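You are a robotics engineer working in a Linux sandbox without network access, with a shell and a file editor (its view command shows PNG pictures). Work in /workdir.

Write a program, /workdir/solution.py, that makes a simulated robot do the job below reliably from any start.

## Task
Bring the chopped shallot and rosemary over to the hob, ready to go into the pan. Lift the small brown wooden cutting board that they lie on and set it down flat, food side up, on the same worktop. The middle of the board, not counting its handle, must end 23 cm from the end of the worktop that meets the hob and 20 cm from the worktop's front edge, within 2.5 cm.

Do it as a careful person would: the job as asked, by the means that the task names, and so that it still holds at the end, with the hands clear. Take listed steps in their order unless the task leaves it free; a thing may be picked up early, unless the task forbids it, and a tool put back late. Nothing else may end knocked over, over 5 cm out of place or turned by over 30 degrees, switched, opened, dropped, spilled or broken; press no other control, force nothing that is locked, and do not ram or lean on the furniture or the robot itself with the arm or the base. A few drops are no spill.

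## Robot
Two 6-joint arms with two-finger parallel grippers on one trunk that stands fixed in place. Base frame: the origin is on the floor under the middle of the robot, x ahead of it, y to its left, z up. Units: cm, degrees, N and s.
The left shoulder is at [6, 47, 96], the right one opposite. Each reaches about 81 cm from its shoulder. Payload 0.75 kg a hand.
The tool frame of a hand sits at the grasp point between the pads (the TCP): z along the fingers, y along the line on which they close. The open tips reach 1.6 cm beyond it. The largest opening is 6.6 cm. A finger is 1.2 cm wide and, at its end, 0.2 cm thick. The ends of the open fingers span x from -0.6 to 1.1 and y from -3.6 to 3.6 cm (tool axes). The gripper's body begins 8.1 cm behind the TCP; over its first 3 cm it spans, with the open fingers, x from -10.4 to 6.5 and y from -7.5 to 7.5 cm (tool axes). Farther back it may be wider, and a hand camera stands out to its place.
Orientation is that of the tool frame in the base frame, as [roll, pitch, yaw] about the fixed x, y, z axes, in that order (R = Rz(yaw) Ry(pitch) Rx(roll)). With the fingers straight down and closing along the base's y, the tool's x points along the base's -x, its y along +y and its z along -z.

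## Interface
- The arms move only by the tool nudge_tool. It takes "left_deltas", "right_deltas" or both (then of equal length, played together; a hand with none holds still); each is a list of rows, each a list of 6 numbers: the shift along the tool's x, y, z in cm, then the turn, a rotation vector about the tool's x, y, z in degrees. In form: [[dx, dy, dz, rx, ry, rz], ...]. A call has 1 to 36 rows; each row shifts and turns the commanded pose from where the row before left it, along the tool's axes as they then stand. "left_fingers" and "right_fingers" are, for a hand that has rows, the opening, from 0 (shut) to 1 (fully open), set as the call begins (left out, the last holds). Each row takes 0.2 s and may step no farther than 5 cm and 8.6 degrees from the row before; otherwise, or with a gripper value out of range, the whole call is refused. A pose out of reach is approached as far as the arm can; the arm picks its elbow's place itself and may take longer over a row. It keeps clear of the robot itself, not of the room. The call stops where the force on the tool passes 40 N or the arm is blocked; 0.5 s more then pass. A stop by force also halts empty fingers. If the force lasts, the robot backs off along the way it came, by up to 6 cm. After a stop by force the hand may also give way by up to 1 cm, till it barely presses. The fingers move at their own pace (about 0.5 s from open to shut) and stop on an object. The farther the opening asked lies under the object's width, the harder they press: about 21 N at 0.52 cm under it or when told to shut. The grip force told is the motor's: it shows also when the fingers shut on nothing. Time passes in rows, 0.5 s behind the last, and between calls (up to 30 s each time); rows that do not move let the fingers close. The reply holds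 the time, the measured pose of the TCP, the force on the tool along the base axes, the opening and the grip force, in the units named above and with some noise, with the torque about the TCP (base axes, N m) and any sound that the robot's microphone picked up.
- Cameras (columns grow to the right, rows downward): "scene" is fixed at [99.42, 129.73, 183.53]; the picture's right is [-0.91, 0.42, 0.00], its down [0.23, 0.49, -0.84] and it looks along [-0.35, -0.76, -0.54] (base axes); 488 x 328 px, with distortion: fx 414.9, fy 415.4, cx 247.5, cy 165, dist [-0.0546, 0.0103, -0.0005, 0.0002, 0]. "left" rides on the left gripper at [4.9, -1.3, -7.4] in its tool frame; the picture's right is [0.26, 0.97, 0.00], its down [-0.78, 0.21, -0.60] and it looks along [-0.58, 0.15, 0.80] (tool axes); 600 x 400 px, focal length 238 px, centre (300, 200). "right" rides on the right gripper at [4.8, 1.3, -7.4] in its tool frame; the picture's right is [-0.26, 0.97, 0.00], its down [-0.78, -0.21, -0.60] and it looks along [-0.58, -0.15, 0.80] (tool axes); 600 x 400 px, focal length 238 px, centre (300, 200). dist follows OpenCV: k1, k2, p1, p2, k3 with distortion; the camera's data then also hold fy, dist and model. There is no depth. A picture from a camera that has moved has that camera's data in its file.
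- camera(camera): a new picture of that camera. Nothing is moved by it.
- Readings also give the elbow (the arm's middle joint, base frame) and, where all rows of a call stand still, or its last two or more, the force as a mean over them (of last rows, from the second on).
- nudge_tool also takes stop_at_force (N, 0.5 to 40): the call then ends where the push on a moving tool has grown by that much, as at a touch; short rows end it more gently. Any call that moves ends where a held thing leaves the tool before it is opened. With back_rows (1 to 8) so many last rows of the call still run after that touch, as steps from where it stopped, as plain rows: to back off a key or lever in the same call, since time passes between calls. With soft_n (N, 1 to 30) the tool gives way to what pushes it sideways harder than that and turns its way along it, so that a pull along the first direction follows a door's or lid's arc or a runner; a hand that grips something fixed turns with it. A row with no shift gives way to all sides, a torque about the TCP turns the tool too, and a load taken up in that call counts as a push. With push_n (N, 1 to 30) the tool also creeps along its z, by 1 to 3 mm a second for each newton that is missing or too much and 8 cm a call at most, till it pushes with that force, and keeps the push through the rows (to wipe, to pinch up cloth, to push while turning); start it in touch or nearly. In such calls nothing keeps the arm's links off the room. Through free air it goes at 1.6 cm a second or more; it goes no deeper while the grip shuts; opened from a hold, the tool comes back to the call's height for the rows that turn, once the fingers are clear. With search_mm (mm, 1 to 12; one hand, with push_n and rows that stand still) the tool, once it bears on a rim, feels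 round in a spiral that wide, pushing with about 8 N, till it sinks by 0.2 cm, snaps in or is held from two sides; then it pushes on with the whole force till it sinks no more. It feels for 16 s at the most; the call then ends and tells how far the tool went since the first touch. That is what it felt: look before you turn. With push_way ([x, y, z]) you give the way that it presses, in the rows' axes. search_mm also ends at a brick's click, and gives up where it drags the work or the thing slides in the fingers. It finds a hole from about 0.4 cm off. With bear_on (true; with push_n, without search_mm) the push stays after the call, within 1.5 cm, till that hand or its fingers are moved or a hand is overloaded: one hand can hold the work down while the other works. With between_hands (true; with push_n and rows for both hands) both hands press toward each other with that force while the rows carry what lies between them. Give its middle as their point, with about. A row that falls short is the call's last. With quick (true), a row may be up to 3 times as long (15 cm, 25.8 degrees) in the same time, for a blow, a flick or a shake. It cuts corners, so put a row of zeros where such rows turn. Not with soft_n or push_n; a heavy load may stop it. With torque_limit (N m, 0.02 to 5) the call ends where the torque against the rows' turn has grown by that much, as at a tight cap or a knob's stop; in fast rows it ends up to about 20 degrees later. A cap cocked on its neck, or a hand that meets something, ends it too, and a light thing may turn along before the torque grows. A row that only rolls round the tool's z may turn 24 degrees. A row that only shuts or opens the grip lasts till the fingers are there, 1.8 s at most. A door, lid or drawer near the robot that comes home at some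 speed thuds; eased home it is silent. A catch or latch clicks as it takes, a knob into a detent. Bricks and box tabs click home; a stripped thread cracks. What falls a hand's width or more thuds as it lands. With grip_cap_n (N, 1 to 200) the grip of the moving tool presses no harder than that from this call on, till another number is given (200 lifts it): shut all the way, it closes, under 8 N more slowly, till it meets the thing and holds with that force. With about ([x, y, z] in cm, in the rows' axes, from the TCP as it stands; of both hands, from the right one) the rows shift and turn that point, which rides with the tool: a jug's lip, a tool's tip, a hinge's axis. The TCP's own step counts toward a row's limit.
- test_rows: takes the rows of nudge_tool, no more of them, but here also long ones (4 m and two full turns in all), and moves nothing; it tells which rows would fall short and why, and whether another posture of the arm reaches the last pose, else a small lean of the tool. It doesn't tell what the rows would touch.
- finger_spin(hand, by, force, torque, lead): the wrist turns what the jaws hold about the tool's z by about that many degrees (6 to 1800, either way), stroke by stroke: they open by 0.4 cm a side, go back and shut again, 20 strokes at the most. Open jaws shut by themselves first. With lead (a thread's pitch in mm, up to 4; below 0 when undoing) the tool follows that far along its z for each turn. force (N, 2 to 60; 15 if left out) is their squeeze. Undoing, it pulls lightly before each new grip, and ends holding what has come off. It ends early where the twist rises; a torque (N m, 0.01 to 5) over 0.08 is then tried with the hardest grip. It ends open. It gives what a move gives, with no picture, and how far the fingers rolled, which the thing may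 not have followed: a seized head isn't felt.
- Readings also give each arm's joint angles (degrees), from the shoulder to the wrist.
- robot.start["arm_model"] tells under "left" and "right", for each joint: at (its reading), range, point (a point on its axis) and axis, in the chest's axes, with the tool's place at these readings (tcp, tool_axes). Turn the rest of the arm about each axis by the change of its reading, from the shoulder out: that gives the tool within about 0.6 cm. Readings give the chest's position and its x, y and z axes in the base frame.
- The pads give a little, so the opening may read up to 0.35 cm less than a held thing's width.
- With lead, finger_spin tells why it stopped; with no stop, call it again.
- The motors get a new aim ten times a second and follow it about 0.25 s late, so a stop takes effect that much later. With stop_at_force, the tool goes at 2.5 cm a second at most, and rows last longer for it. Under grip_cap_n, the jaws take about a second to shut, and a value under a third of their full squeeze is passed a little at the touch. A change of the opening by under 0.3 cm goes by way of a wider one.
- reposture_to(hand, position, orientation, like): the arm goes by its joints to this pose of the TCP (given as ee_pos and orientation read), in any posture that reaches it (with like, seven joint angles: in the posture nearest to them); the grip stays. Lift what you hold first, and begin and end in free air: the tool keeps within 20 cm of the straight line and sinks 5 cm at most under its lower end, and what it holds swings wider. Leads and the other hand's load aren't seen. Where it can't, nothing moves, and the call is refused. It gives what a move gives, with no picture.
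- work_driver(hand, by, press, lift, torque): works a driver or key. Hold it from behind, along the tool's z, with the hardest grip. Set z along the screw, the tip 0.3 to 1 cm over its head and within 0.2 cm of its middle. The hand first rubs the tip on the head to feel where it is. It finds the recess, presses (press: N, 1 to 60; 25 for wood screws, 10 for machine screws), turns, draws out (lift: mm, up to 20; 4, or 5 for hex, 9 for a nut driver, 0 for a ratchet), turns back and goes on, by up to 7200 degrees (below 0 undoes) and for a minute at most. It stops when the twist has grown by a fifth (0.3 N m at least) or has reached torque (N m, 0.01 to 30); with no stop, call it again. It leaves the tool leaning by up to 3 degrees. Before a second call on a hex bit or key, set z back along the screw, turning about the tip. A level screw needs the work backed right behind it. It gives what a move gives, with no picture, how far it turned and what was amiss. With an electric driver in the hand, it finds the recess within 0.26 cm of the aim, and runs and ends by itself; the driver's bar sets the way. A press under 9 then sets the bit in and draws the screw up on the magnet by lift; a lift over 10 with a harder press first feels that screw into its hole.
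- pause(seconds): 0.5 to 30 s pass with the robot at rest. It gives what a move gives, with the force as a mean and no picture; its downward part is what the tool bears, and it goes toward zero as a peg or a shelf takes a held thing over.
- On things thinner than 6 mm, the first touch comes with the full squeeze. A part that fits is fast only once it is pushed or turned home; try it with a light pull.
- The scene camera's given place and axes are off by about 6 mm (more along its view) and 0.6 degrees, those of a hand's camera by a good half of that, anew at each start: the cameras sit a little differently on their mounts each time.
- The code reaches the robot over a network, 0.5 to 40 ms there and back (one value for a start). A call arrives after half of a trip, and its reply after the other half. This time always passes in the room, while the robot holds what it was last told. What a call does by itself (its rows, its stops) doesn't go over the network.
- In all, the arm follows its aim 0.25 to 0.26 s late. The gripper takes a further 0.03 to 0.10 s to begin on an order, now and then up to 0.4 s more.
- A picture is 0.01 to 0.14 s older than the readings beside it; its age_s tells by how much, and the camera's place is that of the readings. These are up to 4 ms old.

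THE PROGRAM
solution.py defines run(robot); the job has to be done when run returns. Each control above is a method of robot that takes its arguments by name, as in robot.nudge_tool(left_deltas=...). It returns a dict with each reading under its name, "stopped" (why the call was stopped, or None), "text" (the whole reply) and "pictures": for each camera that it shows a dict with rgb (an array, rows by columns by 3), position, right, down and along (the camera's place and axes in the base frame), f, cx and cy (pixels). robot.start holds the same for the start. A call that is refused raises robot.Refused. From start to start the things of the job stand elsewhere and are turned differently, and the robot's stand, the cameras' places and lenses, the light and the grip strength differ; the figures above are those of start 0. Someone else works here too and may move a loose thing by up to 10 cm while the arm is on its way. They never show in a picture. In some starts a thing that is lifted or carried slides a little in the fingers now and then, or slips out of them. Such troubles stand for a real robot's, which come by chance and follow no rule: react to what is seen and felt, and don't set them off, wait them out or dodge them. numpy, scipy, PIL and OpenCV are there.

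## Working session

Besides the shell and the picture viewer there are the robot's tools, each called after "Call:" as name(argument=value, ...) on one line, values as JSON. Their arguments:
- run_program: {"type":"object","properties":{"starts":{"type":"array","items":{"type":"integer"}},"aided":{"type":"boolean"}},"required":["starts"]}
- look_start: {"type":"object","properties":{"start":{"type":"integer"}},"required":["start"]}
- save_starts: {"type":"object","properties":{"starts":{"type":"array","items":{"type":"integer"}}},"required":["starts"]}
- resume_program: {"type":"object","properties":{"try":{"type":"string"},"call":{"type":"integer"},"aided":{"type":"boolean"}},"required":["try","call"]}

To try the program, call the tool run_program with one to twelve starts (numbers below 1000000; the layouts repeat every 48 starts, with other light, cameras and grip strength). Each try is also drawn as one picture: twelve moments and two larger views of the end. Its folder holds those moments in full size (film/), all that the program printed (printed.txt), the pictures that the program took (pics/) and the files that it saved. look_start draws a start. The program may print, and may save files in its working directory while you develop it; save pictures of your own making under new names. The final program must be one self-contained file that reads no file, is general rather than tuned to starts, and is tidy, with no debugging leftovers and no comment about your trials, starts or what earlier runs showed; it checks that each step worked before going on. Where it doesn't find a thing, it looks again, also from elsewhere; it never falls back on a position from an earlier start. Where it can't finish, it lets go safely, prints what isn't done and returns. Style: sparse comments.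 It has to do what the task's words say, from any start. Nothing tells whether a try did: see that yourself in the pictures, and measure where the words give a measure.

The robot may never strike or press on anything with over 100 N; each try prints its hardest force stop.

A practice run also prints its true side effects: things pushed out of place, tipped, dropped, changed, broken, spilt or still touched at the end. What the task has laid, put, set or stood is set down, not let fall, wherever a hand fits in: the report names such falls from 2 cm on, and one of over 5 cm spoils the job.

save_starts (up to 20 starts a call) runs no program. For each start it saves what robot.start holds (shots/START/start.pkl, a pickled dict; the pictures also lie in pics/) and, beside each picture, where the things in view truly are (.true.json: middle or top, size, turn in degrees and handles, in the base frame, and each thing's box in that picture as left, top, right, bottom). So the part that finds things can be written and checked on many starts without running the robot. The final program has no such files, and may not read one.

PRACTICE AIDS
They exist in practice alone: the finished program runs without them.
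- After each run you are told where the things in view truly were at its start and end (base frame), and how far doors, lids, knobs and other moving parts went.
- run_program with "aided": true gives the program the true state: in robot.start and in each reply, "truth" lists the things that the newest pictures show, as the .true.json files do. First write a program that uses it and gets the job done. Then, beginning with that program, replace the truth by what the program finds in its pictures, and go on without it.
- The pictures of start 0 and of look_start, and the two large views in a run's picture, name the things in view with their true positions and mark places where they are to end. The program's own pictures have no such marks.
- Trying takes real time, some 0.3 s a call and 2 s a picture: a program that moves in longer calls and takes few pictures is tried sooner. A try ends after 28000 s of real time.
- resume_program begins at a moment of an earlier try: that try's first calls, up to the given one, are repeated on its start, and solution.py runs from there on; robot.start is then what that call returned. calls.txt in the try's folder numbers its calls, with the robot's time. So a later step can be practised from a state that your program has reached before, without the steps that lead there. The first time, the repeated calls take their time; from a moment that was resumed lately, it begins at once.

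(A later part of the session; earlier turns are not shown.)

```bash
cd /workdir; cat solution.py | head -c 29000
```

```text
from collections import namedtuple
from contextlib import suppress
from itertools import product

import cv2
import numpy as np
from numpy.linalg import inv as inverse, norm
from scipy import ndimage
from scipy.spatial.transform import Rotation

# Board frame: origin on the top face in the middle of the blade, x away from the handle.
THICKNESS = 1.7
FAR_END, SHOULDER, NECK, HANDLE_END = 14.0, -12.7, -14.9, -25.0
HALF_WIDTH, HALF_HANDLE = 10.0, 2.2
HALF_OUTLINE = [(HANDLE_END, -HALF_HANDLE), (NECK, -HALF_HANDLE),
                (SHOULDER, -HALF_WIDTH), (FAR_END, -HALF_WIDTH)]
OUTLINE = np.array(HALF_OUTLINE + [(x, -y) for x, y in HALF_OUTLINE[::-1]])
CORNERS = np.column_stack([OUTLINE, np.zeros(len(OUTLINE))])
RESTING = (3, 3, 1.5, 0.5, 0.5, 5)

# Worktop frame: origin where the front edge meets the hob, x inward, y away from the hob.
WORKTOP, SLAB, SEAM = 91.4, 2.3, 0.4
BOARD_TOP = WORKTOP + THICKNESS
GOAL = np.array([20.0, 23.0, THICKNESS])
GOOD_MISS, ALLOWED_MISS = 1.8, 2.2

# Tool frame: the outline of one open finger as the hand's camera sees it.
FINGER = np.array([(-2.5, 4.0, -4.55), (-0.25, 3.36, 1.64), (0.8, 3.38, 1.65), (1.48, 5.77, -2.55)])
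FINGERTIPS = np.array([0.8, 0.0, 1.65])
CAMERA_CHIN = np.array([(1.65, -1.5, -0.6), (1.65, 1.5, -0.6)])
WRIST = np.array([0.0, 0.0, -20.0])

STIFFNESS = 2.4  # N m for a degree
ARM_LENGTH, STRETCHED = 60.6, 42.0  # from shoulder to wrist

# The fingertips grip the handle's sides at the neck. As the hand flattens to a hold's slope, the
# handle's end comes up under the palm, which then keeps the board level. A weak grip cannot bear
# that by friction, so its fingertips go lower (height over the underside) and hook under the blade.
Hold = namedtuple("Hold", "slope height")
PINCH, HOOK = Hold(13.5, -0.1), Hold(26.0, -1.3)
GRIP_AT, GRASP_SLOPE, CARRY_HEIGHT, HOOK_ROOM = -15.3, 36.0, 2.9, 1.0
LEAST_SQUEEZE, FIRM_SQUEEZE = 20.3, 23.0
CREEP = 0.7  # how far gripping and touching down nudge the board forward
UP = np.array([0.0, 0.0, 1.0])


class Trouble(Exception):
    pass


def pose(position=(0, 0, 0), roll=0.0, pitch=0.0, yaw=0.0):
    result = np.eye(4)
    result[:3, :3] = Rotation.from_euler("xyz", [roll, pitch, yaw], degrees=True).as_matrix()
    result[:3, 3] = position
    return result


def angles(frame):
    return Rotation.from_matrix(frame[:3, :3]).as_euler("xyz", degrees=True)


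def apply(frame, points):
    return np.asarray(points, float) @ frame[:3, :3].T + frame[:3, 3]


def unit(vectors):
    return vectors / np.maximum(norm(vectors, axis=-1, keepdims=True), 1e-9)


def ramp(values, low, high):
    return np.clip((values - low) / (high - low), 0, 1)


def rotation_by(turn):
    return Rotation.from_rotvec(turn, degrees=True).as_matrix()


def turned(frame, rotation, about=None):
    about = frame[:3, 3] if about is None else about
    result = pose(about + rotation @ (frame[:3, 3] - about))
    result[:3, :3] = rotation @ frame[:3, :3]
    return result


def levelling(frame):
    """The rotation that makes this frame level."""
    return pose(yaw=angles(frame)[2])[:3, :3] @ frame[:3, :3].T


def turn_between(start, end):
    return Rotation.from_matrix(start[:3, :3].T @ end[:3, :3]).as_rotvec(degrees=True)


def distance(start, end):
    return norm(end[:3, 3] - start[:3, 3])


def blend(start, end, part):
    result = pose(start[:3, 3] + part * (end[:3, 3] - start[:3, 3]))
    result[:3, :3] = start[:3, :3] @ rotation_by(part * turn_between(start, end))
    return result


def hand(position, slope):
    """The hand pointing along x and slope degrees down, with its fingers closing level."""
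    return pose(position, pitch=90 + slope)


def at_neck(slope, height=0.0, back=0.0):
    """The hand in the board's frame, with the fingertips that far over the board's underside."""
    return hand((GRIP_AT - back, 0, height - THICKNESS), slope)


class View:
    """A white-balanced picture with the geometry of its camera."""

    def __init__(self, name, picture):
        self.name = name
        self.pose = pose(picture["position"])
        axes = np.column_stack([picture["right"], picture["down"], picture["along"]])
        self.pose[:3, :3] = Rotation.from_matrix(axes).as_matrix()
        self.focal = np.array([picture["f"], picture.get("fy", picture["f"])])
        self.centre = np.array([picture["cx"], picture["cy"]]) - 0.5
        self.dist = picture.get("dist", np.zeros(5))
        rgb = np.asarray(picture["rgb"], np.float32)
        self.clear = np.ones(rgb.shape[:2], np.float32)
        if name != "scene":
            self.mask_fingers()
        self.rgb = rgb / self.colour_cast(rgb)
        red, green, blue = np.moveaxis(cv2.GaussianBlur(self.rgb, (0, 0), 0.7), 2, 0)
        level = (red + green + blue) / 3 + 10
        self.warmth = red - blue
        hue = (green - blue) / np.maximum(self.warmth, 8)
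        self.wood = ramp(self.warmth / level, 0.1, 0.42) * ramp(hue, 0.1, 0.36) * ramp(hue, 0.85, 0.6)
        self.purple = ramp((np.minimum(red, blue) - green) / level, 0.02, 0.12) * ramp(level, 50, 80)
        self.pale = (level - 10) * ramp(self.warmth / level, 0.45, 0.15)

    def mask_fingers(self):
        fingers = [[(0, 132), (230, 122), (232, 160), (100, 400), (0, 400)],
                   [(358, 190), (376, 158), (600, 265), (600, 400), (388, 400)]]
        cv2.fillPoly(self.clear, [np.array(finger) for finger in fingers], 0)
        if self.name == "right":
            self.clear = self.clear[:, ::-1].copy()

    def mask_board(self, board):
        for depth in (0, THICKNESS):
            outline = self.project(apply(board, CORNERS - depth * UP)).astype(np.int32)
            cv2.fillPoly(self.clear, [outline], 0)
            cv2.polylines(self.clear, [outline], True, 0, 7)

    def colour_cast(self, rgb):
        pixels = cv2.blur(rgb, (5, 5))[self.clear > 0][::7]
        level = pixels.mean(axis=1, keepdims=True)
        tints = (pixels / np.maximum(level, 1))[(level[:, 0] > 40) & (level[:, 0] < 220)]
        cast = np.ones(3, np.float32)
        for reach in (0.16, 0.1):
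            near = np.abs(tints - cast).max(axis=1) < reach
            if near.sum() > 200:
                cast = np.median(tints[near], axis=0)
        return cast

    def project(self, points):
        local = apply(inverse(self.pose), points)
        depth = np.maximum(local[..., 2], 0.5)
        x, y = np.clip(local[..., 0] / depth, -2, 2), np.clip(local[..., 1] / depth, -2, 2)
        k1, k2, p1, p2, k3 = self.dist
        r2 = x * x + y * y
        gain = 1 + r2 * (k1 + r2 * (k2 + r2 * k3))
        bent = np.stack([x * gain + 2 * p1 * x * y + p2 * (r2 + 2 * x * x),
                         y * gain + p1 * (r2 + 2 * y * y) + 2 * p2 * x * y], axis=-1)
        return bent * self.focal + self.centre

    @staticmethod
    def sample(image, pixels):
        return ndimage.map_coordinates(image, [pixels[..., 1], pixels[..., 0]], order=1, mode="constant")

    def plan(self, image, xs, ys, height):
        """The image as seen from above on a level plane, indexed [x, y]."""
        x, y = np.meshgrid(xs, ys, indexing="ij")
        return self.sample(image, self.project(np.stack([x, y, np.full_like(x, height)], axis=-1)))


def outline_pieces():
    """Short straight pieces of the top face's rim, as points, with their outward normals."""
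    points, normals = [], []
    for start, end in zip(CORNERS, np.roll(CORNERS, -1, axis=0)):
        length, way = norm(end - start), unit(end - start)
        count = max(2, round((length - 2) / 1.6))
        for steps in np.linspace(1, length - 1, 6 * count).reshape(count, 6):
            points.append(start + steps[:, None] * way)
            normals.append(np.cross(way, UP))
    return np.array(points), np.array(normals)


RIM, RIM_NORMALS = outline_pieces()


def falls(view, image, pixels, across, offsets):
    """How much the image falls across each piece of a line, at each offset from it."""
    grid = pixels[:, :, None] + offsets[:, None] * across[:, None, None]
    profile = view.sample(image, grid).mean(axis=1)
    seen = ndimage.minimum_filter1d(view.sample(view.clear, grid).min(axis=1), 9, axis=1) > 0.99
    return -7 * ndimage.gaussian_filter1d(profile, 1.6, axis=1, order=1, mode="nearest") * seen, seen


def match_rim(view, board, reach):
    """Looks for the board's rim within reach (pixels) of where this pose puts it."""
    eye = apply(inverse(board), view.pose[:3, 3])
    side_shows = np.sum((eye - RIM[:, 0]) * RIM_NORMALS, axis=1) > 0
    upper = RIM - 0.1 * UP
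    outer = upper - (THICKNESS - 0.2) * side_shows[:, None, None] * UP
    top, edge = view.project(apply(board, upper)), view.project(apply(board, outer))
    along = unit(edge[:, -1] - edge[:, 0])
    across = np.column_stack([-along[:, 1], along[:, 0]])
    offsets = np.arange(-reach - 2, reach + 2.1, 0.5)
    wood, seen = falls(view, view.wood, edge, across, offsets)
    warmth = sum(falls(view, view.warmth, line, across, offsets)[0] for line in (top, edge)) / 2
    typical = max(np.percentile(view.sample(view.warmth, view.project(apply(board, 0.7 * RIM))), 75), 15)
    strength = np.tanh(0.7 * wood) + 0.6 * np.tanh(0.7 * warmth / typical)
    best = np.argmax((strength * np.exp(-0.3 * (offsets / reach) ** 2))[:, 1:-1], axis=1) + 1
    before, peak, after = (strength[np.arange(len(best)), best + k] for k in (-1, 0, 1))
    shift = offsets[best] + np.clip(0.25 * (after - before) / np.maximum(2 * peak - before - after, 1e-6), -0.5, 0.5)
    face = view.project(apply(board, CORNERS)).astype(np.float32)
    middle = edge.mean(axis=1)
    hidden = side_shows & np.array([cv2.pointPolygonTest(face, tuple(p), True) > 1 for p in middle])
    visible = seen[:, len(offsets) // 2] & ~hidden
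    weight = ramp(peak, 0.15, 0.7) * visible
    return outer.mean(axis=1), middle + shift[:, None] * across, across, weight, shift, visible


def fit_board(view, guess, slack, reaches=(8, 5, 3, 2, 2)):
    """Fits the board's pose to its rim. Slack: cm at the neck, then degrees. Gives (pose, share that fits)."""
    slack = np.asarray(slack, float)
    to_neck, from_neck = guess @ pose((NECK, 0, 0)), pose((-NECK, 0, 0))

    def moved(change):
        return to_neck @ pose(change[:3], *change[3:]) @ from_neck

    change = np.zeros(6)
    for reach in reaches:
        points, found, across, weight, _, _ = match_rim(view, moved(change), reach)

        def misses(change):
            return np.sum((view.project(apply(moved(change), points)) - found) * across, axis=1)

        change = robust_fit(misses, change, weight, slack, reach)
    _, _, _, weight, shift, visible = match_rim(view, moved(change), 3)
    share = np.sum(weight * np.exp(-0.5 * (shift / 1.2) ** 2)) / max(visible.sum(), 0.5 * len(RIM))
    return moved(change), share


def robust_fit(misses, change, weight, slack, reach):
    for scale in reach * np.array([1.0, 0.6, 0.4, 0.3, 0.3]):
        miss = misses(change)
        slopes = np.column_stack([(misses(change + step) - miss) / 0.01 for step in 0.01 * np.eye(len(change))])
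        weighted = slopes.T * weight / (1 + (miss / scale) ** 2) ** 1.5 / (0.3 * reach) ** 2
        change = change - np.linalg.solve(weighted @ slopes + np.diag(slack ** -2.0),
                                          weighted @ miss + change / slack ** 2)
    return change


def spot_board(view):
    """Searches the worktop's level for the board's shape with shallot on it."""
    cell, half = 0.7, 42
    xs, ys = np.arange(-15, 125, cell), np.arange(-100, 100, cell)
    clear = view.plan(view.clear, xs, ys, BOARD_TOP)
    purple = view.plan(view.purple, xs, ys, BOARD_TOP) * clear
    wood = (np.maximum(view.plan(view.wood, xs, ys, BOARD_TOP), purple) - 0.4) * clear
    candidates = []
    for yaw in range(-180, 180, 4):
        corners = OUTLINE @ pose(yaw=yaw)[:2, :2].T / cell + half
        inside = np.zeros((2 * half + 1, 2 * half + 1), np.float32)
        cv2.fillPoly(inside, [np.round(corners[:, ::-1] * 16).astype(np.int32)], 1, shift=4)
        around = cv2.dilate(inside, np.ones((9, 9))) - inside
        shape = cv2.filter2D(wood, -1, inside / inside.sum() - around / around.sum())
        score = shape * ramp(cv2.filter2D(purple, -1, inside / inside.sum()), 0.005, 0.04)
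        i, j = np.unravel_index(np.argmax(score), score.shape)
        candidates.append((score[i, j], xs[i], ys[j], yaw))
    leaders = sorted(max(candidates[first:first + 3]) for first in range(0, len(candidates), 3))[-4:]
    fits = [fit_board(view, pose((x, y, BOARD_TOP), yaw=yaw + flip) @ pose((shift, 0, 0)), RESTING)
            for score, x, y, yaw in leaders if score > 0.1 for flip in (0, 180) for shift in (-3, 0, 3)]
    return max(fits, key=lambda fit: fit[1], default=(None, 0.0))


def fit_from_hand(view, guess):
    """The board as a hand camera sees it, whose true aim is some degrees off the stated one."""
    inner = np.concatenate([RIM[:, 2] - gap * RIM_NORMALS for gap in (0.4, 1.3)])
    outer = np.concatenate([RIM[:, 2] + gap * RIM_NORMALS - 0.8 * UP for gap in (0.8, 2.0)])
    points = np.concatenate([inner, outer])
    signs = np.repeat([1.0, -1.0], len(inner))
    wood = cv2.GaussianBlur((np.maximum(view.wood, view.purple) - 0.5) * view.clear, (0, 0), 1.5)
    seen = inverse(view.pose) @ guess
    local = apply(seen, points)
    spread = np.array([1.5, 1.5, 1.5, 4.5, 4.5, 4.5])
    random = np.random.default_rng(0)
    best = (guess, 0.0)
    for _ in range(3):
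        changes = random.normal(size=(1500, 6)) * spread
        for _ in range(8):
            turns = Rotation.from_euler("xyz", changes[:, 3:], degrees=True).as_matrix()
            pixels = view.project(apply(view.pose, local @ turns.transpose(0, 2, 1) + changes[:, None, :3]))
            score = view.sample(wood, pixels) @ signs - 0.3 * np.sum((changes / spread) ** 2, axis=1)
            elite = changes[np.argsort(-score)[:40]]
            changes = random.multivariate_normal(elite[:15].mean(axis=0), np.cov(elite.T), 400)
        rough = view.pose @ pose(elite[0, :3], *elite[0, 3:]) @ seen
        best = max(best, fit_board(view, rough, (2, 2, 2, 5, 5, 5), reaches=(12, 8, 5, 3, 3, 2)), key=lambda fit: fit[1])
        if best[1] > 0.75:
            break
    return best


def track(view, board):
    """Refines the board's pose from close by. No share if it has been shifted along its handle."""
    fits = [fit_board(view, board @ pose((shift, 0, 0)), (0.6, 0.6, 0.6, 1, 1, 1), reaches=(14, 9, 6, 4, 3, 3))
            for shift in (0, -2, 2, -4, 4, -6, 6, -8, 8)]
    seen, share = fits[0]
    is_shifted = any(better > share + 0.08 and distance(seen, other) > 1.2 for other, better in fits)
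    return seen, 0.0 if is_shifted else share


def stone_map(view, worktop):
    """How nearly each pixel is as pale as the stone well inside the worktop."""
    pixels = view.project(apply(worktop, np.mgrid[3:36, 2:60, 0:1].reshape(3, -1).T))
    levels = view.sample(view.pale, pixels)[view.sample(view.clear - view.wood, pixels) > 0.8]
    return ramp(view.pale / (np.median(levels) + 1 if len(levels) else np.inf), 0.35, 0.85)


def find_border(view, stone, guess, reach, length):
    """Finds where pale stone begins along a frame's x, on a line along its y. Gives (frame, contrast)."""
    offsets, along = np.arange(-reach - 4, reach + 12, 0.2), np.linspace(-length / 2, length / 2, 50)
    grid = np.stack([*np.meshgrid(offsets, along, indexing="ij"), np.zeros((len(offsets), len(along)))], axis=-1)
    places = np.flatnonzero(np.abs(offsets) < reach)
    best = (guess, 0.0)
    for turn in np.arange(-12, 12.1, 0.5):
        pixels = view.project(apply(guess @ pose(yaw=turn), grid))
        seen = view.sample(view.clear, pixels) > 0.99
        total, count = np.cumsum(view.sample(stone, pixels) * seen, axis=0), np.cumsum(seen, axis=0)

        def band(low, high):
            return (total[places + high] - total[places + low]) / np.maximum(count[places + high] - count[places + low], 1)

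        usable = seen[places - 5] & seen[places + 10]
        rises = np.array([band(0, 4) - band(-4, 0), band(0, 50) - band(-15, 0)])
        rises = (rises * usable).sum(axis=2) / np.maximum(usable.sum(axis=1), 0.4 * len(along))
        contrast = np.sqrt(np.maximum(rises, 0).prod(axis=0))
        if contrast.max() > best[1]:
            best = (guess @ pose(yaw=turn) @ pose((offsets[places[np.argmax(contrast)]] + 0.1, 0, 0)), contrast.max())
    return best


def find_front(view, worktop, reach, length):
    """Moves the worktop's frame onto the front edge; seen from the front, that is the slab's lower edge."""
    drop = SLAB if apply(inverse(worktop), view.pose[:3, 3])[0] < 0 else 0.0
    middle = pose((0, length / 2, -drop))
    border, contrast = find_border(view, stone_map(view, worktop), worktop @ middle, reach, length)
    return border @ inverse(middle), contrast


def find_corner(view, worktop, reach, length):
    """Moves the worktop's frame to where its front edge meets the dark hob. Gives (frame, contrast)."""
    for within in (reach, 3):
        worktop, front_contrast = find_front(view, worktop, min(within, 9), length)
        middle = worktop @ pose((1 + length / 3, 0, 0), yaw=90)
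        end, end_contrast = find_border(view, stone_map(view, worktop), middle, within, length / 1.5)
        end = inverse(worktop) @ end
        worktop = worktop @ pose((0, end[:3, 3] @ end[:3, 0] / end[1, 0] - SEAM, 0))
    return worktop, min(front_contrast, end_contrast)


def find_mount_shift(view, tool):
    """How far the camera sits off its stated place, judged by the open fingers. Gives (shift, contrast)."""
    points, outward = [], []
    for side in (-1, 1):
        corners = apply(tool, FINGER * [1, side, 1])
        for start, end, count in zip(corners, corners[1:], (14, 5, 14)):
            along = side * unit(view.project(end) - view.project(start))
            points += list(np.linspace(start, end, count + 2)[1:-1])
            outward += [(2 * along[1], -2 * along[0])] * count
    light = cv2.GaussianBlur(np.log(view.rgb.max(axis=2) + 15), (0, 0), 1.0)
    shift = np.zeros(3)
    for step in (0.12, 0.015):
        shifts = shift + step * np.mgrid[-9:10, -9:10, -9:10].reshape(3, -1).T
        pixels = view.project(points - (shifts @ tool[:3, :3].T)[:, None])
        contrast = np.tanh(2 * (view.sample(light, pixels + outward) - view.sample(light, pixels - outward))).mean(axis=1)
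        shift = shifts[np.argmax(contrast)]
    return shift, contrast.max()


class Arm:
    """One arm. Its pose and its targets are those of the fingertips' lower corners."""

    def __init__(self, robot, side):
        self.robot, self.side = robot, side
        self.take_readings(robot.start)
        self.command = self.reading
        self.mount = self.stated_mount = inverse(self.reading) @ View(side, robot.start["pictures"][side]).pose
        self.mount_contrast = 0.5
        self.skew = np.eye(3)
        self.shoulder = np.add(robot.start["chest position"], robot.start["arm_model"][side]["point"][1])

    def take_readings(self, reply):
        self.reading = pose(reply[f"{self.side}_ee_pos"], *reply[f"{self.side}_orientation"])
        self.elbow = np.array(reply[f"{self.side}_elbow"])
        self.gap, self.squeeze = reply[f"{self.side}_finger_gap"], reply[f"{self.side}_finger_force"]
        self.force = np.array(reply[f"{self.side}_contact_force"])

    @property
    def pose(self):
        return turned(self.reading @ pose(FINGERTIPS), self.skew)

    @property
    def lever(self):
        return norm(self.wrist(self.pose)[:2])

    def as_read(self, target):
        return turned(target, self.skew.T) @ pose(-FINGERTIPS)

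    def wrist(self, target):
        """From the shoulder to the wrist."""
        return apply(self.as_read(target), WRIST) - self.shoulder

    def span(self, board):
        """How far the arm is stretched to grip the board there."""
        return norm(self.wrist(board @ at_neck(GRASP_SLOPE)))

    def sinking(self, target):
        """By how many degrees shoulder and elbow sink on the way to the target."""
        wrists = np.array([self.wrist(self.pose), self.wrist(target)])
        bends = np.arccos(np.minimum(norm(wrists, axis=1) / ARM_LENGTH, 1))
        return np.degrees([-np.arcsin(unit(wrists)[:, 2]) - bends, 2 * bends]) @ (-1, 1)

    def within_reach(self, target):
        for _ in range(40):
            if norm(self.wrist(target)) > 56:
                target = pose(-unit(self.wrist(target) * [1, 1, 0])) @ target
        return target

    def nudge(self, rows, **options):
        reply = self.robot.nudge_tool(**{f"{self.side}_deltas": np.asarray(rows).tolist()}, **options)
        self.take_readings(reply)
        if reply["stopped"]:
            self.command = self.reading
            raise Trouble(f"the {self.side} arm was stopped ({reply['stopped']})")

    def drive(self, aims, step, turn):
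        rows, ahead = [], self.command
        for start, aim in zip([self.command, *aims], aims):
            count = 1 + int(max(distance(start, aim) / step, norm(turn_between(start, aim)) / turn))
            for part in np.arange(1, count + 1) / count:
                behind, ahead = ahead, blend(start, aim, part)
                rows.append(([*(inverse(behind) @ ahead)[:3, 3], *turn_between(behind, ahead)], ahead))
        for first in range(0, len(rows), 36):
            deltas, poses = zip(*rows[first:first + 36])
            self.nudge(deltas)
            self.command = poses[-1]
        if distance(self.reading, self.command) > 8 or norm(turn_between(self.reading, self.command)) > 15:
            self.command = self.reading
            raise Trouble(f"the {self.side} arm did not get where it was sent")

    def travel(self, *targets):
        self.drive([self.as_read(target) for target in targets], step=3.0, turn=5.0)

    def steer(self, target, load=0.0, step=0.5):
        """A short move that allows for the soft joints' lag. Load: the share of the board that the hand bears."""
        command = self.preloaded(target, load)
        aim = turned(self.as_read(target), command[:3, :3] @ self.reading[:3, :3].T)
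        self.drive([command, pose((command - self.reading)[:3, 3]) @ aim], step, turn=1.5)

    def preloaded(self, target, load):
        """The command that takes up the friction of shoulder and elbow (N m) ahead of a move to the target."""
        wrist = apply(self.reading, WRIST)
        axis = unit(np.cross(UP, wrist - self.shoulder))
        torques = np.cross(wrist - [self.shoulder, self.elbow], self.force) @ axis / 100
        to_rise = np.array([(0.095 + 0.06 * load) * self.lever, 2.0 + 1.5 * load])
        to_sink = np.array([-1.7 + 1.8 * load, -1.7 + 1.4 * load])
        needed = to_rise + ramp(self.sinking(target), -0.4, 0.4) * (to_sink - to_rise)
        shoulder_turn, elbow_turn = (torques - needed) / STIFFNESS
        command = turned(self.command, rotation_by(elbow_turn * axis), about=self.elbow)
        return turned(command, rotation_by(shoulder_turn * axis), about=self.shoulder)

    def spared(self, target):
        """A stretched shoulder cannot raise the board: shifts the target outward till the elbow does the work."""
        if norm(self.wrist(target)) > STRETCHED:
            for shift in np.arange(0, 5, 0.1):
                shifted = pose(shift * unit(self.wrist(target) * [1, 1, 0])) @ target
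                if self.sinking(shifted)[0] > -0.1:
                    return shifted
        return target

    def touch_down(self, lowest):
        """Sinks in small steps till something bears the hand or the fingertips are that low."""
        for _ in range(12):
            if self.force[2] > 4.5 + 180 / self.lever or self.pose[2, 3] < lowest:
                break
            self.drive([pose(-0.45 * UP) @ self.command], step=0.3, turn=1.0)

    def fingers(self, opening):
        """A stop by force halts the fingers but also eases the hand, so they are told again."""
        for _ in range(3):
            with suppress(Trouble):
                return self.nudge(np.zeros((5, 6)), **{f"{self.side}_fingers": opening})

    def holds_handle(self):
        return abs(self.gap - 2 * HALF_HANDLE) < 0.5 and self.squeeze > 5

    def go_over(self, target):
        """Travels to a high pose, first rising clear of what lies on the worktop."""
        rise = WORKTOP + 9 - self.pose[2, 3]
        if rise > 0:
            self.travel(self.within_reach(pose(rise * UP) @ self.pose))
        self.travel(self.within_reach(target))

    def park(self):
        rest = hand(self.shoulder + (24, 0, 18), 70)
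        if distance(self.pose, rest) > 4:
            self.go_over(rest)

    def look(self):
        view = View(self.side, self.robot.camera(camera=self.side)["pictures"][self.side])
        self.reading = view.pose @ inverse(self.stated_mount)
        view.pose = self.pose @ pose(-FINGERTIPS) @ self.mount
        return view

    def calibrate(self, view):
        tool = self.pose @ pose(-FINGERTIPS)
        shift, contrast = find_mount_shift(view, tool)
        if contrast > self.mount_contrast:
            self.mount, self.mount_contrast = pose(shift) @ self.mount, contrast
            view.pose = tool @ self.mount

    def realign(self, seen, rotation):
        """Corrects the hand's orientation, and with it a pose that its camera has seen."""
        self.skew = rotation @ self.skew
        return turned(seen, rotation, about=self.pose[:3, 3])

    def aim_camera(self, eye, target, sideways):
        """The hand pose that shows the target in the part of the picture that the fingers leave free."""
        ray = unit(target - eye)
        down = unit(np.cross(ray, sideways))
        camera = turned(pose(eye), np.column_stack([np.cross(down, ray), down, ray]))
        return camera @ pose(roll=-24) @ inverse(self.mount) @ pose(FINGERTIPS)


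class Job:
    def __init__(self, robot):
        self.robot = robot
        self.left, self.right = self.arms = Arm(robot, "left"), Arm(robot, "right")
        self.edge = self.worktop = None
        self.squeeze, self.least_squeeze = np.inf, LEAST_SQUEEZE
        self.is_set_down = False

    @property
    def goal(self):
        return apply(self.worktop, GOAL)

    def scene(self):
        return View("scene", self.robot.camera(camera="scene")["pictures"]["scene"])

    def lookouts(self):
        yield self.scene()
        for arm in self.arms:
            yield arm.look()
        for arm in self.arms:
            arm.park()
        yield self.scene()
        for arm in self.arms:
            for sideways, slope in ((0.45, 60), (0.2, 45), (0.45, 80), (1.0, 65)):
                arm.go_over(hand((28, sideways * arm.shoulder[1], WORKTOP + 20), slope))
                yield arm.look()
            arm.park()

    def find_board(self):
        for view in self.lookouts():
            board, share = spot_board(view)
            if board is not None and view.name != "scene":
                board, share = fit_from_hand(view, board)
            if share > (0.45 if view.name == "scene" else 0.6):
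                return lying(board)
        raise Trouble("the board with the shallot cannot be seen on the worktop")

    def overlook(self, worktop):
        """Looks down with the right hand on the stretch of worktop next to this corner."""
        arm = self.right
        out = (apply(worktop, (-6, GOAL[1], 0)) - arm.shoulder) * [1, 1, 0]
        eye = arm.shoulder + unit(out) * np.clip(norm(out), 16, 28) + 28 * UP
        arm.skew = np.eye(3)
        arm.go_over(arm.aim_camera(eye, apply(worktop, (3, 20, 0)), worktop[:3, 1]))
        return arm.look()

    def find_edge(self, board):
        """A frame on the worktop's front edge, beside the board."""
        for view in self.lookouts():
            edge, contrast = find_front(view, pose((board[0, 3] - 15, board[1, 3] - 45, WORKTOP)), 28, 100)
            if contrast > 0.25:
                return edge @ pose((0, 45, 0))
        raise Trouble("the worktop's front edge cannot be seen")

    def find_worktop(self):
        """Follows the front edge to the hob. Two looks along one ray cancel the camera's error of aim."""
        for along in (50, 65, 35, 80, 20, 95):
            guess = self.edge @ pose((0, -along, 0))
            view = self.overlook(guess)
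            far, contrast = max((find_corner(view, guess @ pose((0, shift, 0)), 14, 36) for shift in (-15, 0, 15)),
                                key=lambda found: found[1])
            if contrast < 0.45:
                continue
            self.right.travel(self.right.within_reach(pose(0.5 * (far - view.pose)[:3, 3]) @ self.right.pose))
            near, contrast = find_corner(self.right.look(), far, 6, 22)
            if contrast > 0.4 and distance(far, near) < 4:
                return turned(pose((2 * near - far)[:3, 3]), self.edge[:3, :3])
        raise Trouble("the worktop's end at the hob cannot be seen")

    def measure_miss(self, board):
        """From the board's middle to the goal, measured in one picture o
```

View /tmp/ends046.png

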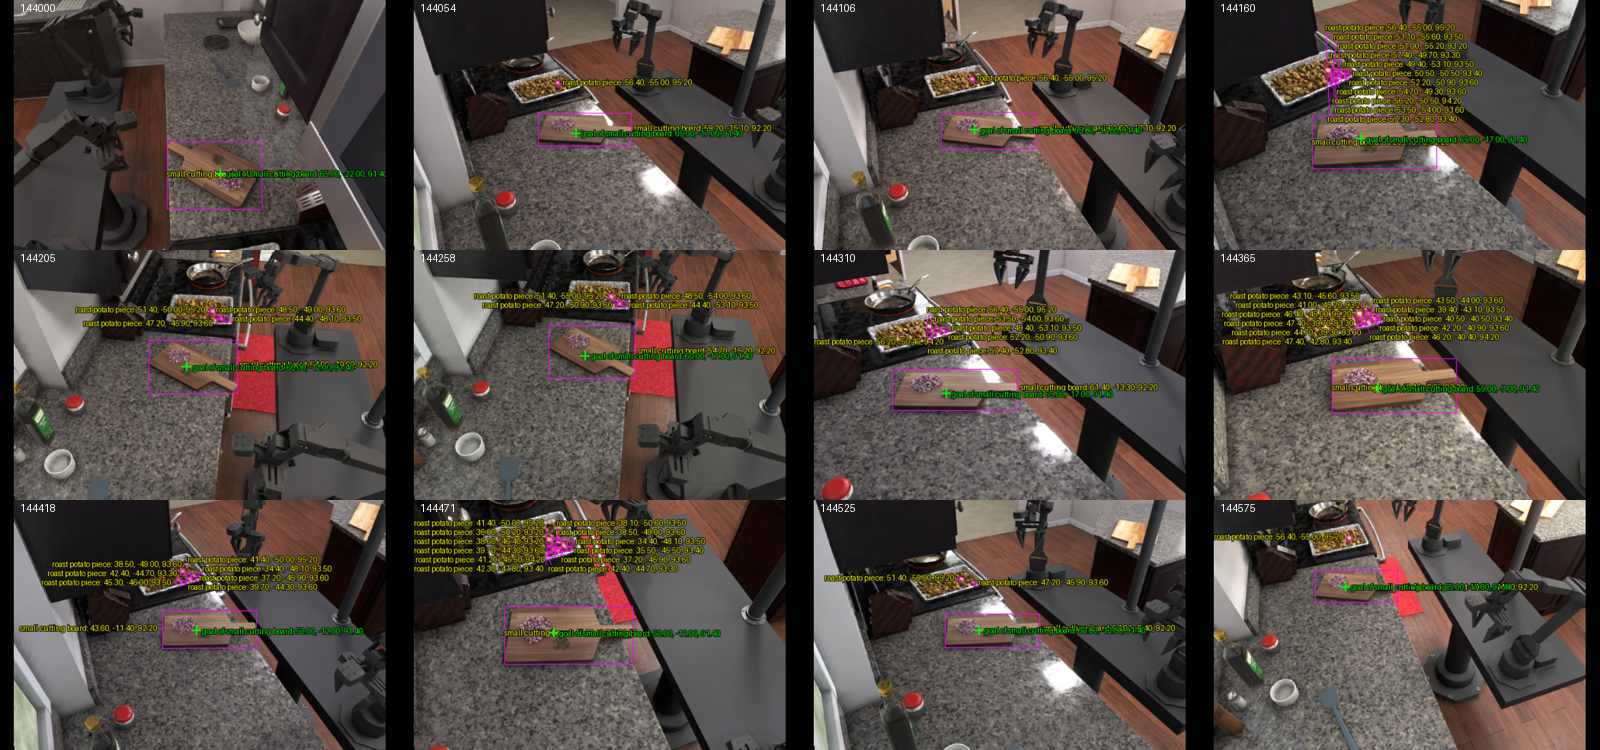

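```bash
cd /workdir; tail -c +28900 solution.py; for d in runs/046_*; do echo "== $d"; cat $d/printed.txt; done
```

```text
 measure_miss(self, board):
        """From the board's middle to the goal, measured in one picture of the board and both edges."""
        for shift in (0, 6, -6):
            view = self.overlook(self.worktop @ pose((0, shift, 0)))
            seen, share = fit_from_hand(view, board)
            view.pose = lying(seen) @ inverse(seen) @ view.pose
            view.mask_board(lying(seen))
            corner, contrast = find_corner(view, self.worktop, 7, 36)
            if share > 0.55 and contrast > 0.4:
                return self.worktop[:3, :3] @ (GOAL - (inverse(corner) @ lying(seen))[:3, 3])
        raise Trouble("the board's place cannot be measured")

    def other(self, arm):
        return self.right if arm is self.left else self.left

    def plan(self, board, arms):
        """The arm and the resting pose that strain least; if need be, a stop where the other arm takes over."""
        goal, options = pose((*self.goal[:2], board[2, 3])), []
        for arm, part, turn in product(arms, (1.0, 0.8, 0.6, 0.45, 0.3, 0.2), range(-40, 41, 2)):
            target = pose(blend(board, goal, part)[:3, 3], yaw=angles(self.worktop)[2] + turn)
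            first, middle, last = (arm.span(blend(board, target, way)) for way in (0, 0.5, 1))
            if min(middle, last) > 11 and max(first, middle, last) < ARM_LENGTH - 1:
                folding = max(first - STRETCHED - 3.5, 0) * np.clip(first + 1 - min(middle + 0.5, last), 0, 3)
                cost = 3 * strain(first) + 2 * strain(middle) + 2 * strain(last) + 80 * folding
                cost += 0.04 * turn_between(board, target)[2] ** 2 + 2 * max(abs(turn) - 26, 0) ** 2
                if part < 1:
                    cost += 1000 + 3 * strain(self.other(arm).span(target) + 6)
                options.append((cost, arm, target))
        if not options:
            raise Trouble("the board's handle is out of reach")
        return min(options, key=lambda option: option[0])[1:]

    def close_in(self, arm, spotted):
        """Comes down behind the neck look by look; the way the board lies tells how the hand truly points."""
        board = spotted
        arm.go_over(board @ at_neck(55, 15, 5.5))
        for stand, least_share in ((None, 0.6), (at_neck(45, 8.5, 5), 0.45), (at_neck(GRASP_SLOPE, 4, 3.6), 0.3)):
            if stand is not None:
                arm.travel(board @ stand)
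            view = arm.look()
            arm.calibrate(view)
            seen, share = fit_from_hand(view, board) if stand is None else track(view, board)
            if share < least_share:
                raise Trouble("the board is not where it was seen before")
            board = arm.realign(seen, levelling(seen))
        turn = turn_between(board, spotted)
        return arm.realign(board, rotation_by(turn)) if norm(turn) < 8 else board

    def grasp(self, arm, board, hold):
        for height, back in ((2.0, 1.8), (1.0, 0.8), (hold.height + 0.45, 0.2), (hold.height, 0.0)):
            arm.steer(board @ at_neck(GRASP_SLOPE, height, back), step=0.4)
        arm.touch_down(board[2, 3] - THICKNESS + hold.height)
        arm.fingers(0)
        if not arm.holds_handle():
            raise Trouble("the fingers missed the handle")
        self.squeeze = min(self.squeeze, arm.squeeze)

    def best_hold(self, room):
        is_weak = self.squeeze < self.least_squeeze or (self.squeeze < FIRM_SQUEEZE and room > HOOK_ROOM)
        return HOOK if is_weak else PINCH

    def camera_chin(self, arm, board, slope):
        """How far the camera under the hand reaches in over the worktop, and how far below the fingertips."""
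        holding = inverse(self.worktop) @ board @ at_neck(slope)
        corners = apply(holding, arm.stated_mount[:3, 3] + CAMERA_CHIN - FINGERTIPS)
        return corners[:, 0].max(), holding[2, 3] - corners[:, 2].min()

    def safe_height(self, arm, board, slope, height):
        inset, depth = self.camera_chin(arm, board, slope)
        return max(height, depth + 0.9) if inset > -1.8 else height

    def carry(self, arm, board, target, hold):
        """Lifts the board and takes it, low and in short legs, to over the target."""
        gauge, slope = TiltGauge(self.scene(), board), hold.slope
        stops = [pose(np.clip(overhang(board, self.worktop) - 6, 0, 3) * self.worktop[:3, 0]) @ board]
        inset, _ = self.camera_chin(arm, board, slope)
        forward = max(inset + 3, 0) if distance(board, target) > 15 else 0
        for corner in (pose(-forward * self.worktop[:3, 0]) @ stops[0], target):
            start = stops[-1]
            legs = int(np.ceil(distance(start, corner) / 9))
            stops += [blend(start, corner, (leg + 1) / legs) for leg in range(legs)]
        heights = ndimage.maximum_filter1d([self.safe_height(arm, stop, slope, CARRY_HEIGHT) for stop in stops], 3)
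        arm.steer(arm.spared(blend(arm.pose, stops[0] @ at_neck(slope, heights[0] + 0.7), 0.6)), load=0.5)
        for stop, height in zip(stops, heights):
            self.hover(arm, gauge, stop @ at_neck(slope, height), hold)

    def hover(self, arm, gauge, target, hold):
        """Moves the held board and trims its tilt till it is level."""
        droop = 0.0
        for _ in range(5):
            arm.steer(arm.spared(target), load=1, step=1.2)
            if not arm.holds_handle():
                raise Trouble("the board slipped out of the fingers")
            expected = arm.pose @ inverse(at_neck(*hold))
            error = gauge.error(self.scene(), expected)
            droop += error @ expected[:3, 1]
            if droop > 5:
                raise Trouble("the board sags in the fingers")
            arm.skew = rotation_by(np.clip(0.8 * error, -4, 4)) @ arm.skew
            if norm(error[:2]) < 2 and -0.8 < arm.pose[2, 3] - target[2, 3] < 1.0:
                break

    def put_down(self, arm, board, hold):
        """Lowers the far end first, then the neck."""
        for part, load in ((0.2, 0.8), (0.6, 0.5), (1.0, 0.4)):
            slope = hold.slope + part * (GRASP_SLOPE - hold.slope)
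            target = board @ at_neck(slope, self.safe_height(arm, board, slope, 1.7 - 1.5 * part))
            if np.sin(np.radians(slope)) > -arm.pose[2, 2]:
                arm.steer(arm.spared(target) if load > 0.5 else target, load)
        lowest = -2.5 if overhang(board, self.worktop) < -1.5 else hold.height
        arm.steer(board @ at_neck(GRASP_SLOPE, PINCH.height), load=0.3)
        arm.touch_down(board[2, 3] - THICKNESS + lowest)
        self.is_set_down = True

    def put_down_here(self, arm, top, hold):
        for _ in range(5):
            with suppress(Trouble):
                return self.put_down(arm, lying(arm.pose @ inverse(at_neck(*hold)), top), hold)

    def let_go(self, arm):
        arm.fingers(1)
        backward = -unit(arm.pose[:3, 2] * [1, 1, 0])
        for back, rise in ((1.5, 1.0), (1.5, 3.5)):
            arm.steer(pose(back * backward + rise * UP) @ arm.pose, step=0.8)

    def draw_out(self, arm, board, length):
        """Draws the neck just past the front edge, so that the fingertips can get under the board."""
        legs = int(np.ceil(length / 5))
        for part in np.linspace(0, 1, legs + 1):
            stop = pose(-part * length * self.worktop[:3, 0]) @ board
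            arm.steer(stop @ at_neck(GRASP_SLOPE, 0.8), load=0.5)
        arm.steer(stop @ at_neck(GRASP_SLOPE, PINCH.height))

    def correct_goal(self, board, miss):
        """Puts the goal where the measured miss says, counted from the board as the hand has found it."""
        shift = (board[:3, 3] + miss - self.goal) * [1, 1, 0]
        if norm(shift) < 5:
            self.worktop = pose(shift) @ self.worktop

    def relocate(self, spotted, miss):
        """One grasp, which takes the board toward the goal."""
        arm, _ = self.plan(spotted, self.arms)
        self.other(arm).park()
        board = self.close_in(arm, spotted)
        if miss is not None:
            self.correct_goal(board, miss)
        target = self.plan(board, [arm])[1] @ pose((-CREEP, 0, 0))
        room = overhang(board, self.worktop)
        room += np.clip(overhang(spotted, self.edge) - room, -3, 3)
        hold = self.best_hold(room) if room > HOOK_ROOM else PINCH
        self.is_set_down = False
        try:
            self.grasp(arm, board, hold)
            if hold is self.best_hold(room):
                self.carry(arm, board, target, hold)
                self.put_down(arm, target, hold)
            elif room < HOOK_ROOM:
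                self.draw_out(arm, board, HOOK_ROOM + 1.5 - room)
        except (Trouble, self.robot.Refused):
            self.least_squeeze += 2.5
            if arm.holds_handle():
                self.put_down_here(arm, board[2, 3], hold)
            raise
        finally:
            self.let_go(arm)
            arm.park()

    def do(self):
        self.edge = self.find_edge(self.find_board())
        self.worktop = self.find_worktop()
        problem = "it could not be lifted"
        for tries_left in range(16, -1, -1):
            board, miss = self.find_board(), None
            try:
                if norm(board[:3, 3] - self.goal) < 8:
                    miss = self.measure_miss(board)
                    if self.is_set_down and norm(miss) < (GOOD_MISS if tries_left > 5 else ALLOWED_MISS):
                        return norm(miss)
                    problem = f"the board lies {norm(miss):.1f} cm off its place"
                if tries_left:
                    self.relocate(board, miss)
            except Trouble as trouble:
                problem = str(trouble)
                print(f"Looking again: {problem}.")
        raise Trouble(problem)


def strain(span):
    return (span - np.clip(span, 28, 50)) ** 2 + 8 * max(span - 55, 0) ** 2


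def overhang(board, worktop):
    """How far the open fingertips at the neck stay out past the front edge."""
    return -apply(inverse(worktop) @ board, [(NECK, -3.5, 0), (NECK, 3.5, 0)])[:, 0].max()


def lying(board, top=BOARD_TOP):
    """The board laid level, with its neck over the same spot."""
    neck = apply(board, (GRIP_AT, 0, 0))
    return pose((*neck[:2], top), yaw=angles(board)[2]) @ pose((-GRIP_AT, 0, 0))


class TiltGauge:
    """Reads the carried board's tilt from the scene camera, zeroed on the board as it lies."""

    def __init__(self, view, board):
        seen, share = fit_board(view, board, (1.5, 1.5, 1.5, 1.5, 1.5, 4))
        self.usable = share > 0.4
        self.offset = apply(seen, (NECK, 0, 0)) - apply(board, (NECK, 0, 0))
        self.zero = levelling(seen)

    def error(self, view, expected):
        """The turn from the expected pose to the seen one; none where too little is seen."""
        seen, share = fit_board(view, pose(self.offset) @ expected, (0.8, 0.8, 0.8, 2, 5, 4), reaches=(7, 5, 3, 2, 2))
        if not self.usable or share < 0.45:
            return np.zeros(3)
        return expected[:3, :3] @ turn_between(expected, turned(seen, self.zero))


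def run(robot):
    try:
        miss = Job(robot).do()
        print(f"The board lies by the hob, {miss:.1f} cm from the asked place.")
    except (Trouble, robot.Refused) as trouble:
        print(f"Not done: the board is not known to lie at its place by the hob, as {trouble}.")
== runs/046_start144000
The board lies by the hob, 1.6 cm from the asked place.
== runs/046_start144054
The board lies by the hob, 1.7 cm from the asked place.
== runs/046_start144106
The board lies by the hob, 1.0 cm from the asked place.
== runs/046_start144160
The board lies by the hob, 0.4 cm from the asked place.
== runs/046_start144205
Looking again: the left arm was stopped (stopped in row 4 (left hand): the held thing left the tool; the commanded pose is now the measured one).
The board lies by the hob, 1.7 cm from the asked place.
== runs/046_start144258
The board lies by the hob, 1.2 cm from the asked place.
== runs/046_start144310
The board lies by the hob, 1.7 cm from the asked place.
== runs/046_start144365
The board lies by the hob, 1.7 cm from the asked place.
== runs/046_start144418
Looking again: the left arm was stopped (stopped in row 4 (left hand): the held thing left the tool; the commanded pose is now the measured one).
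The board lies by the hob, 1.7 cm from the asked place.
== runs/046_start144471
The board lies by the hob, 1.1 cm from the asked place.
== runs/046_start144525
The board lies by the hob, 1.5 cm from the asked place.
== runs/046_start144575
Looking again: the board slipped out of the fingers.
Looking again: the board sags in the fingers.
The board lies by the hob, 0.4 cm from the asked place.
```

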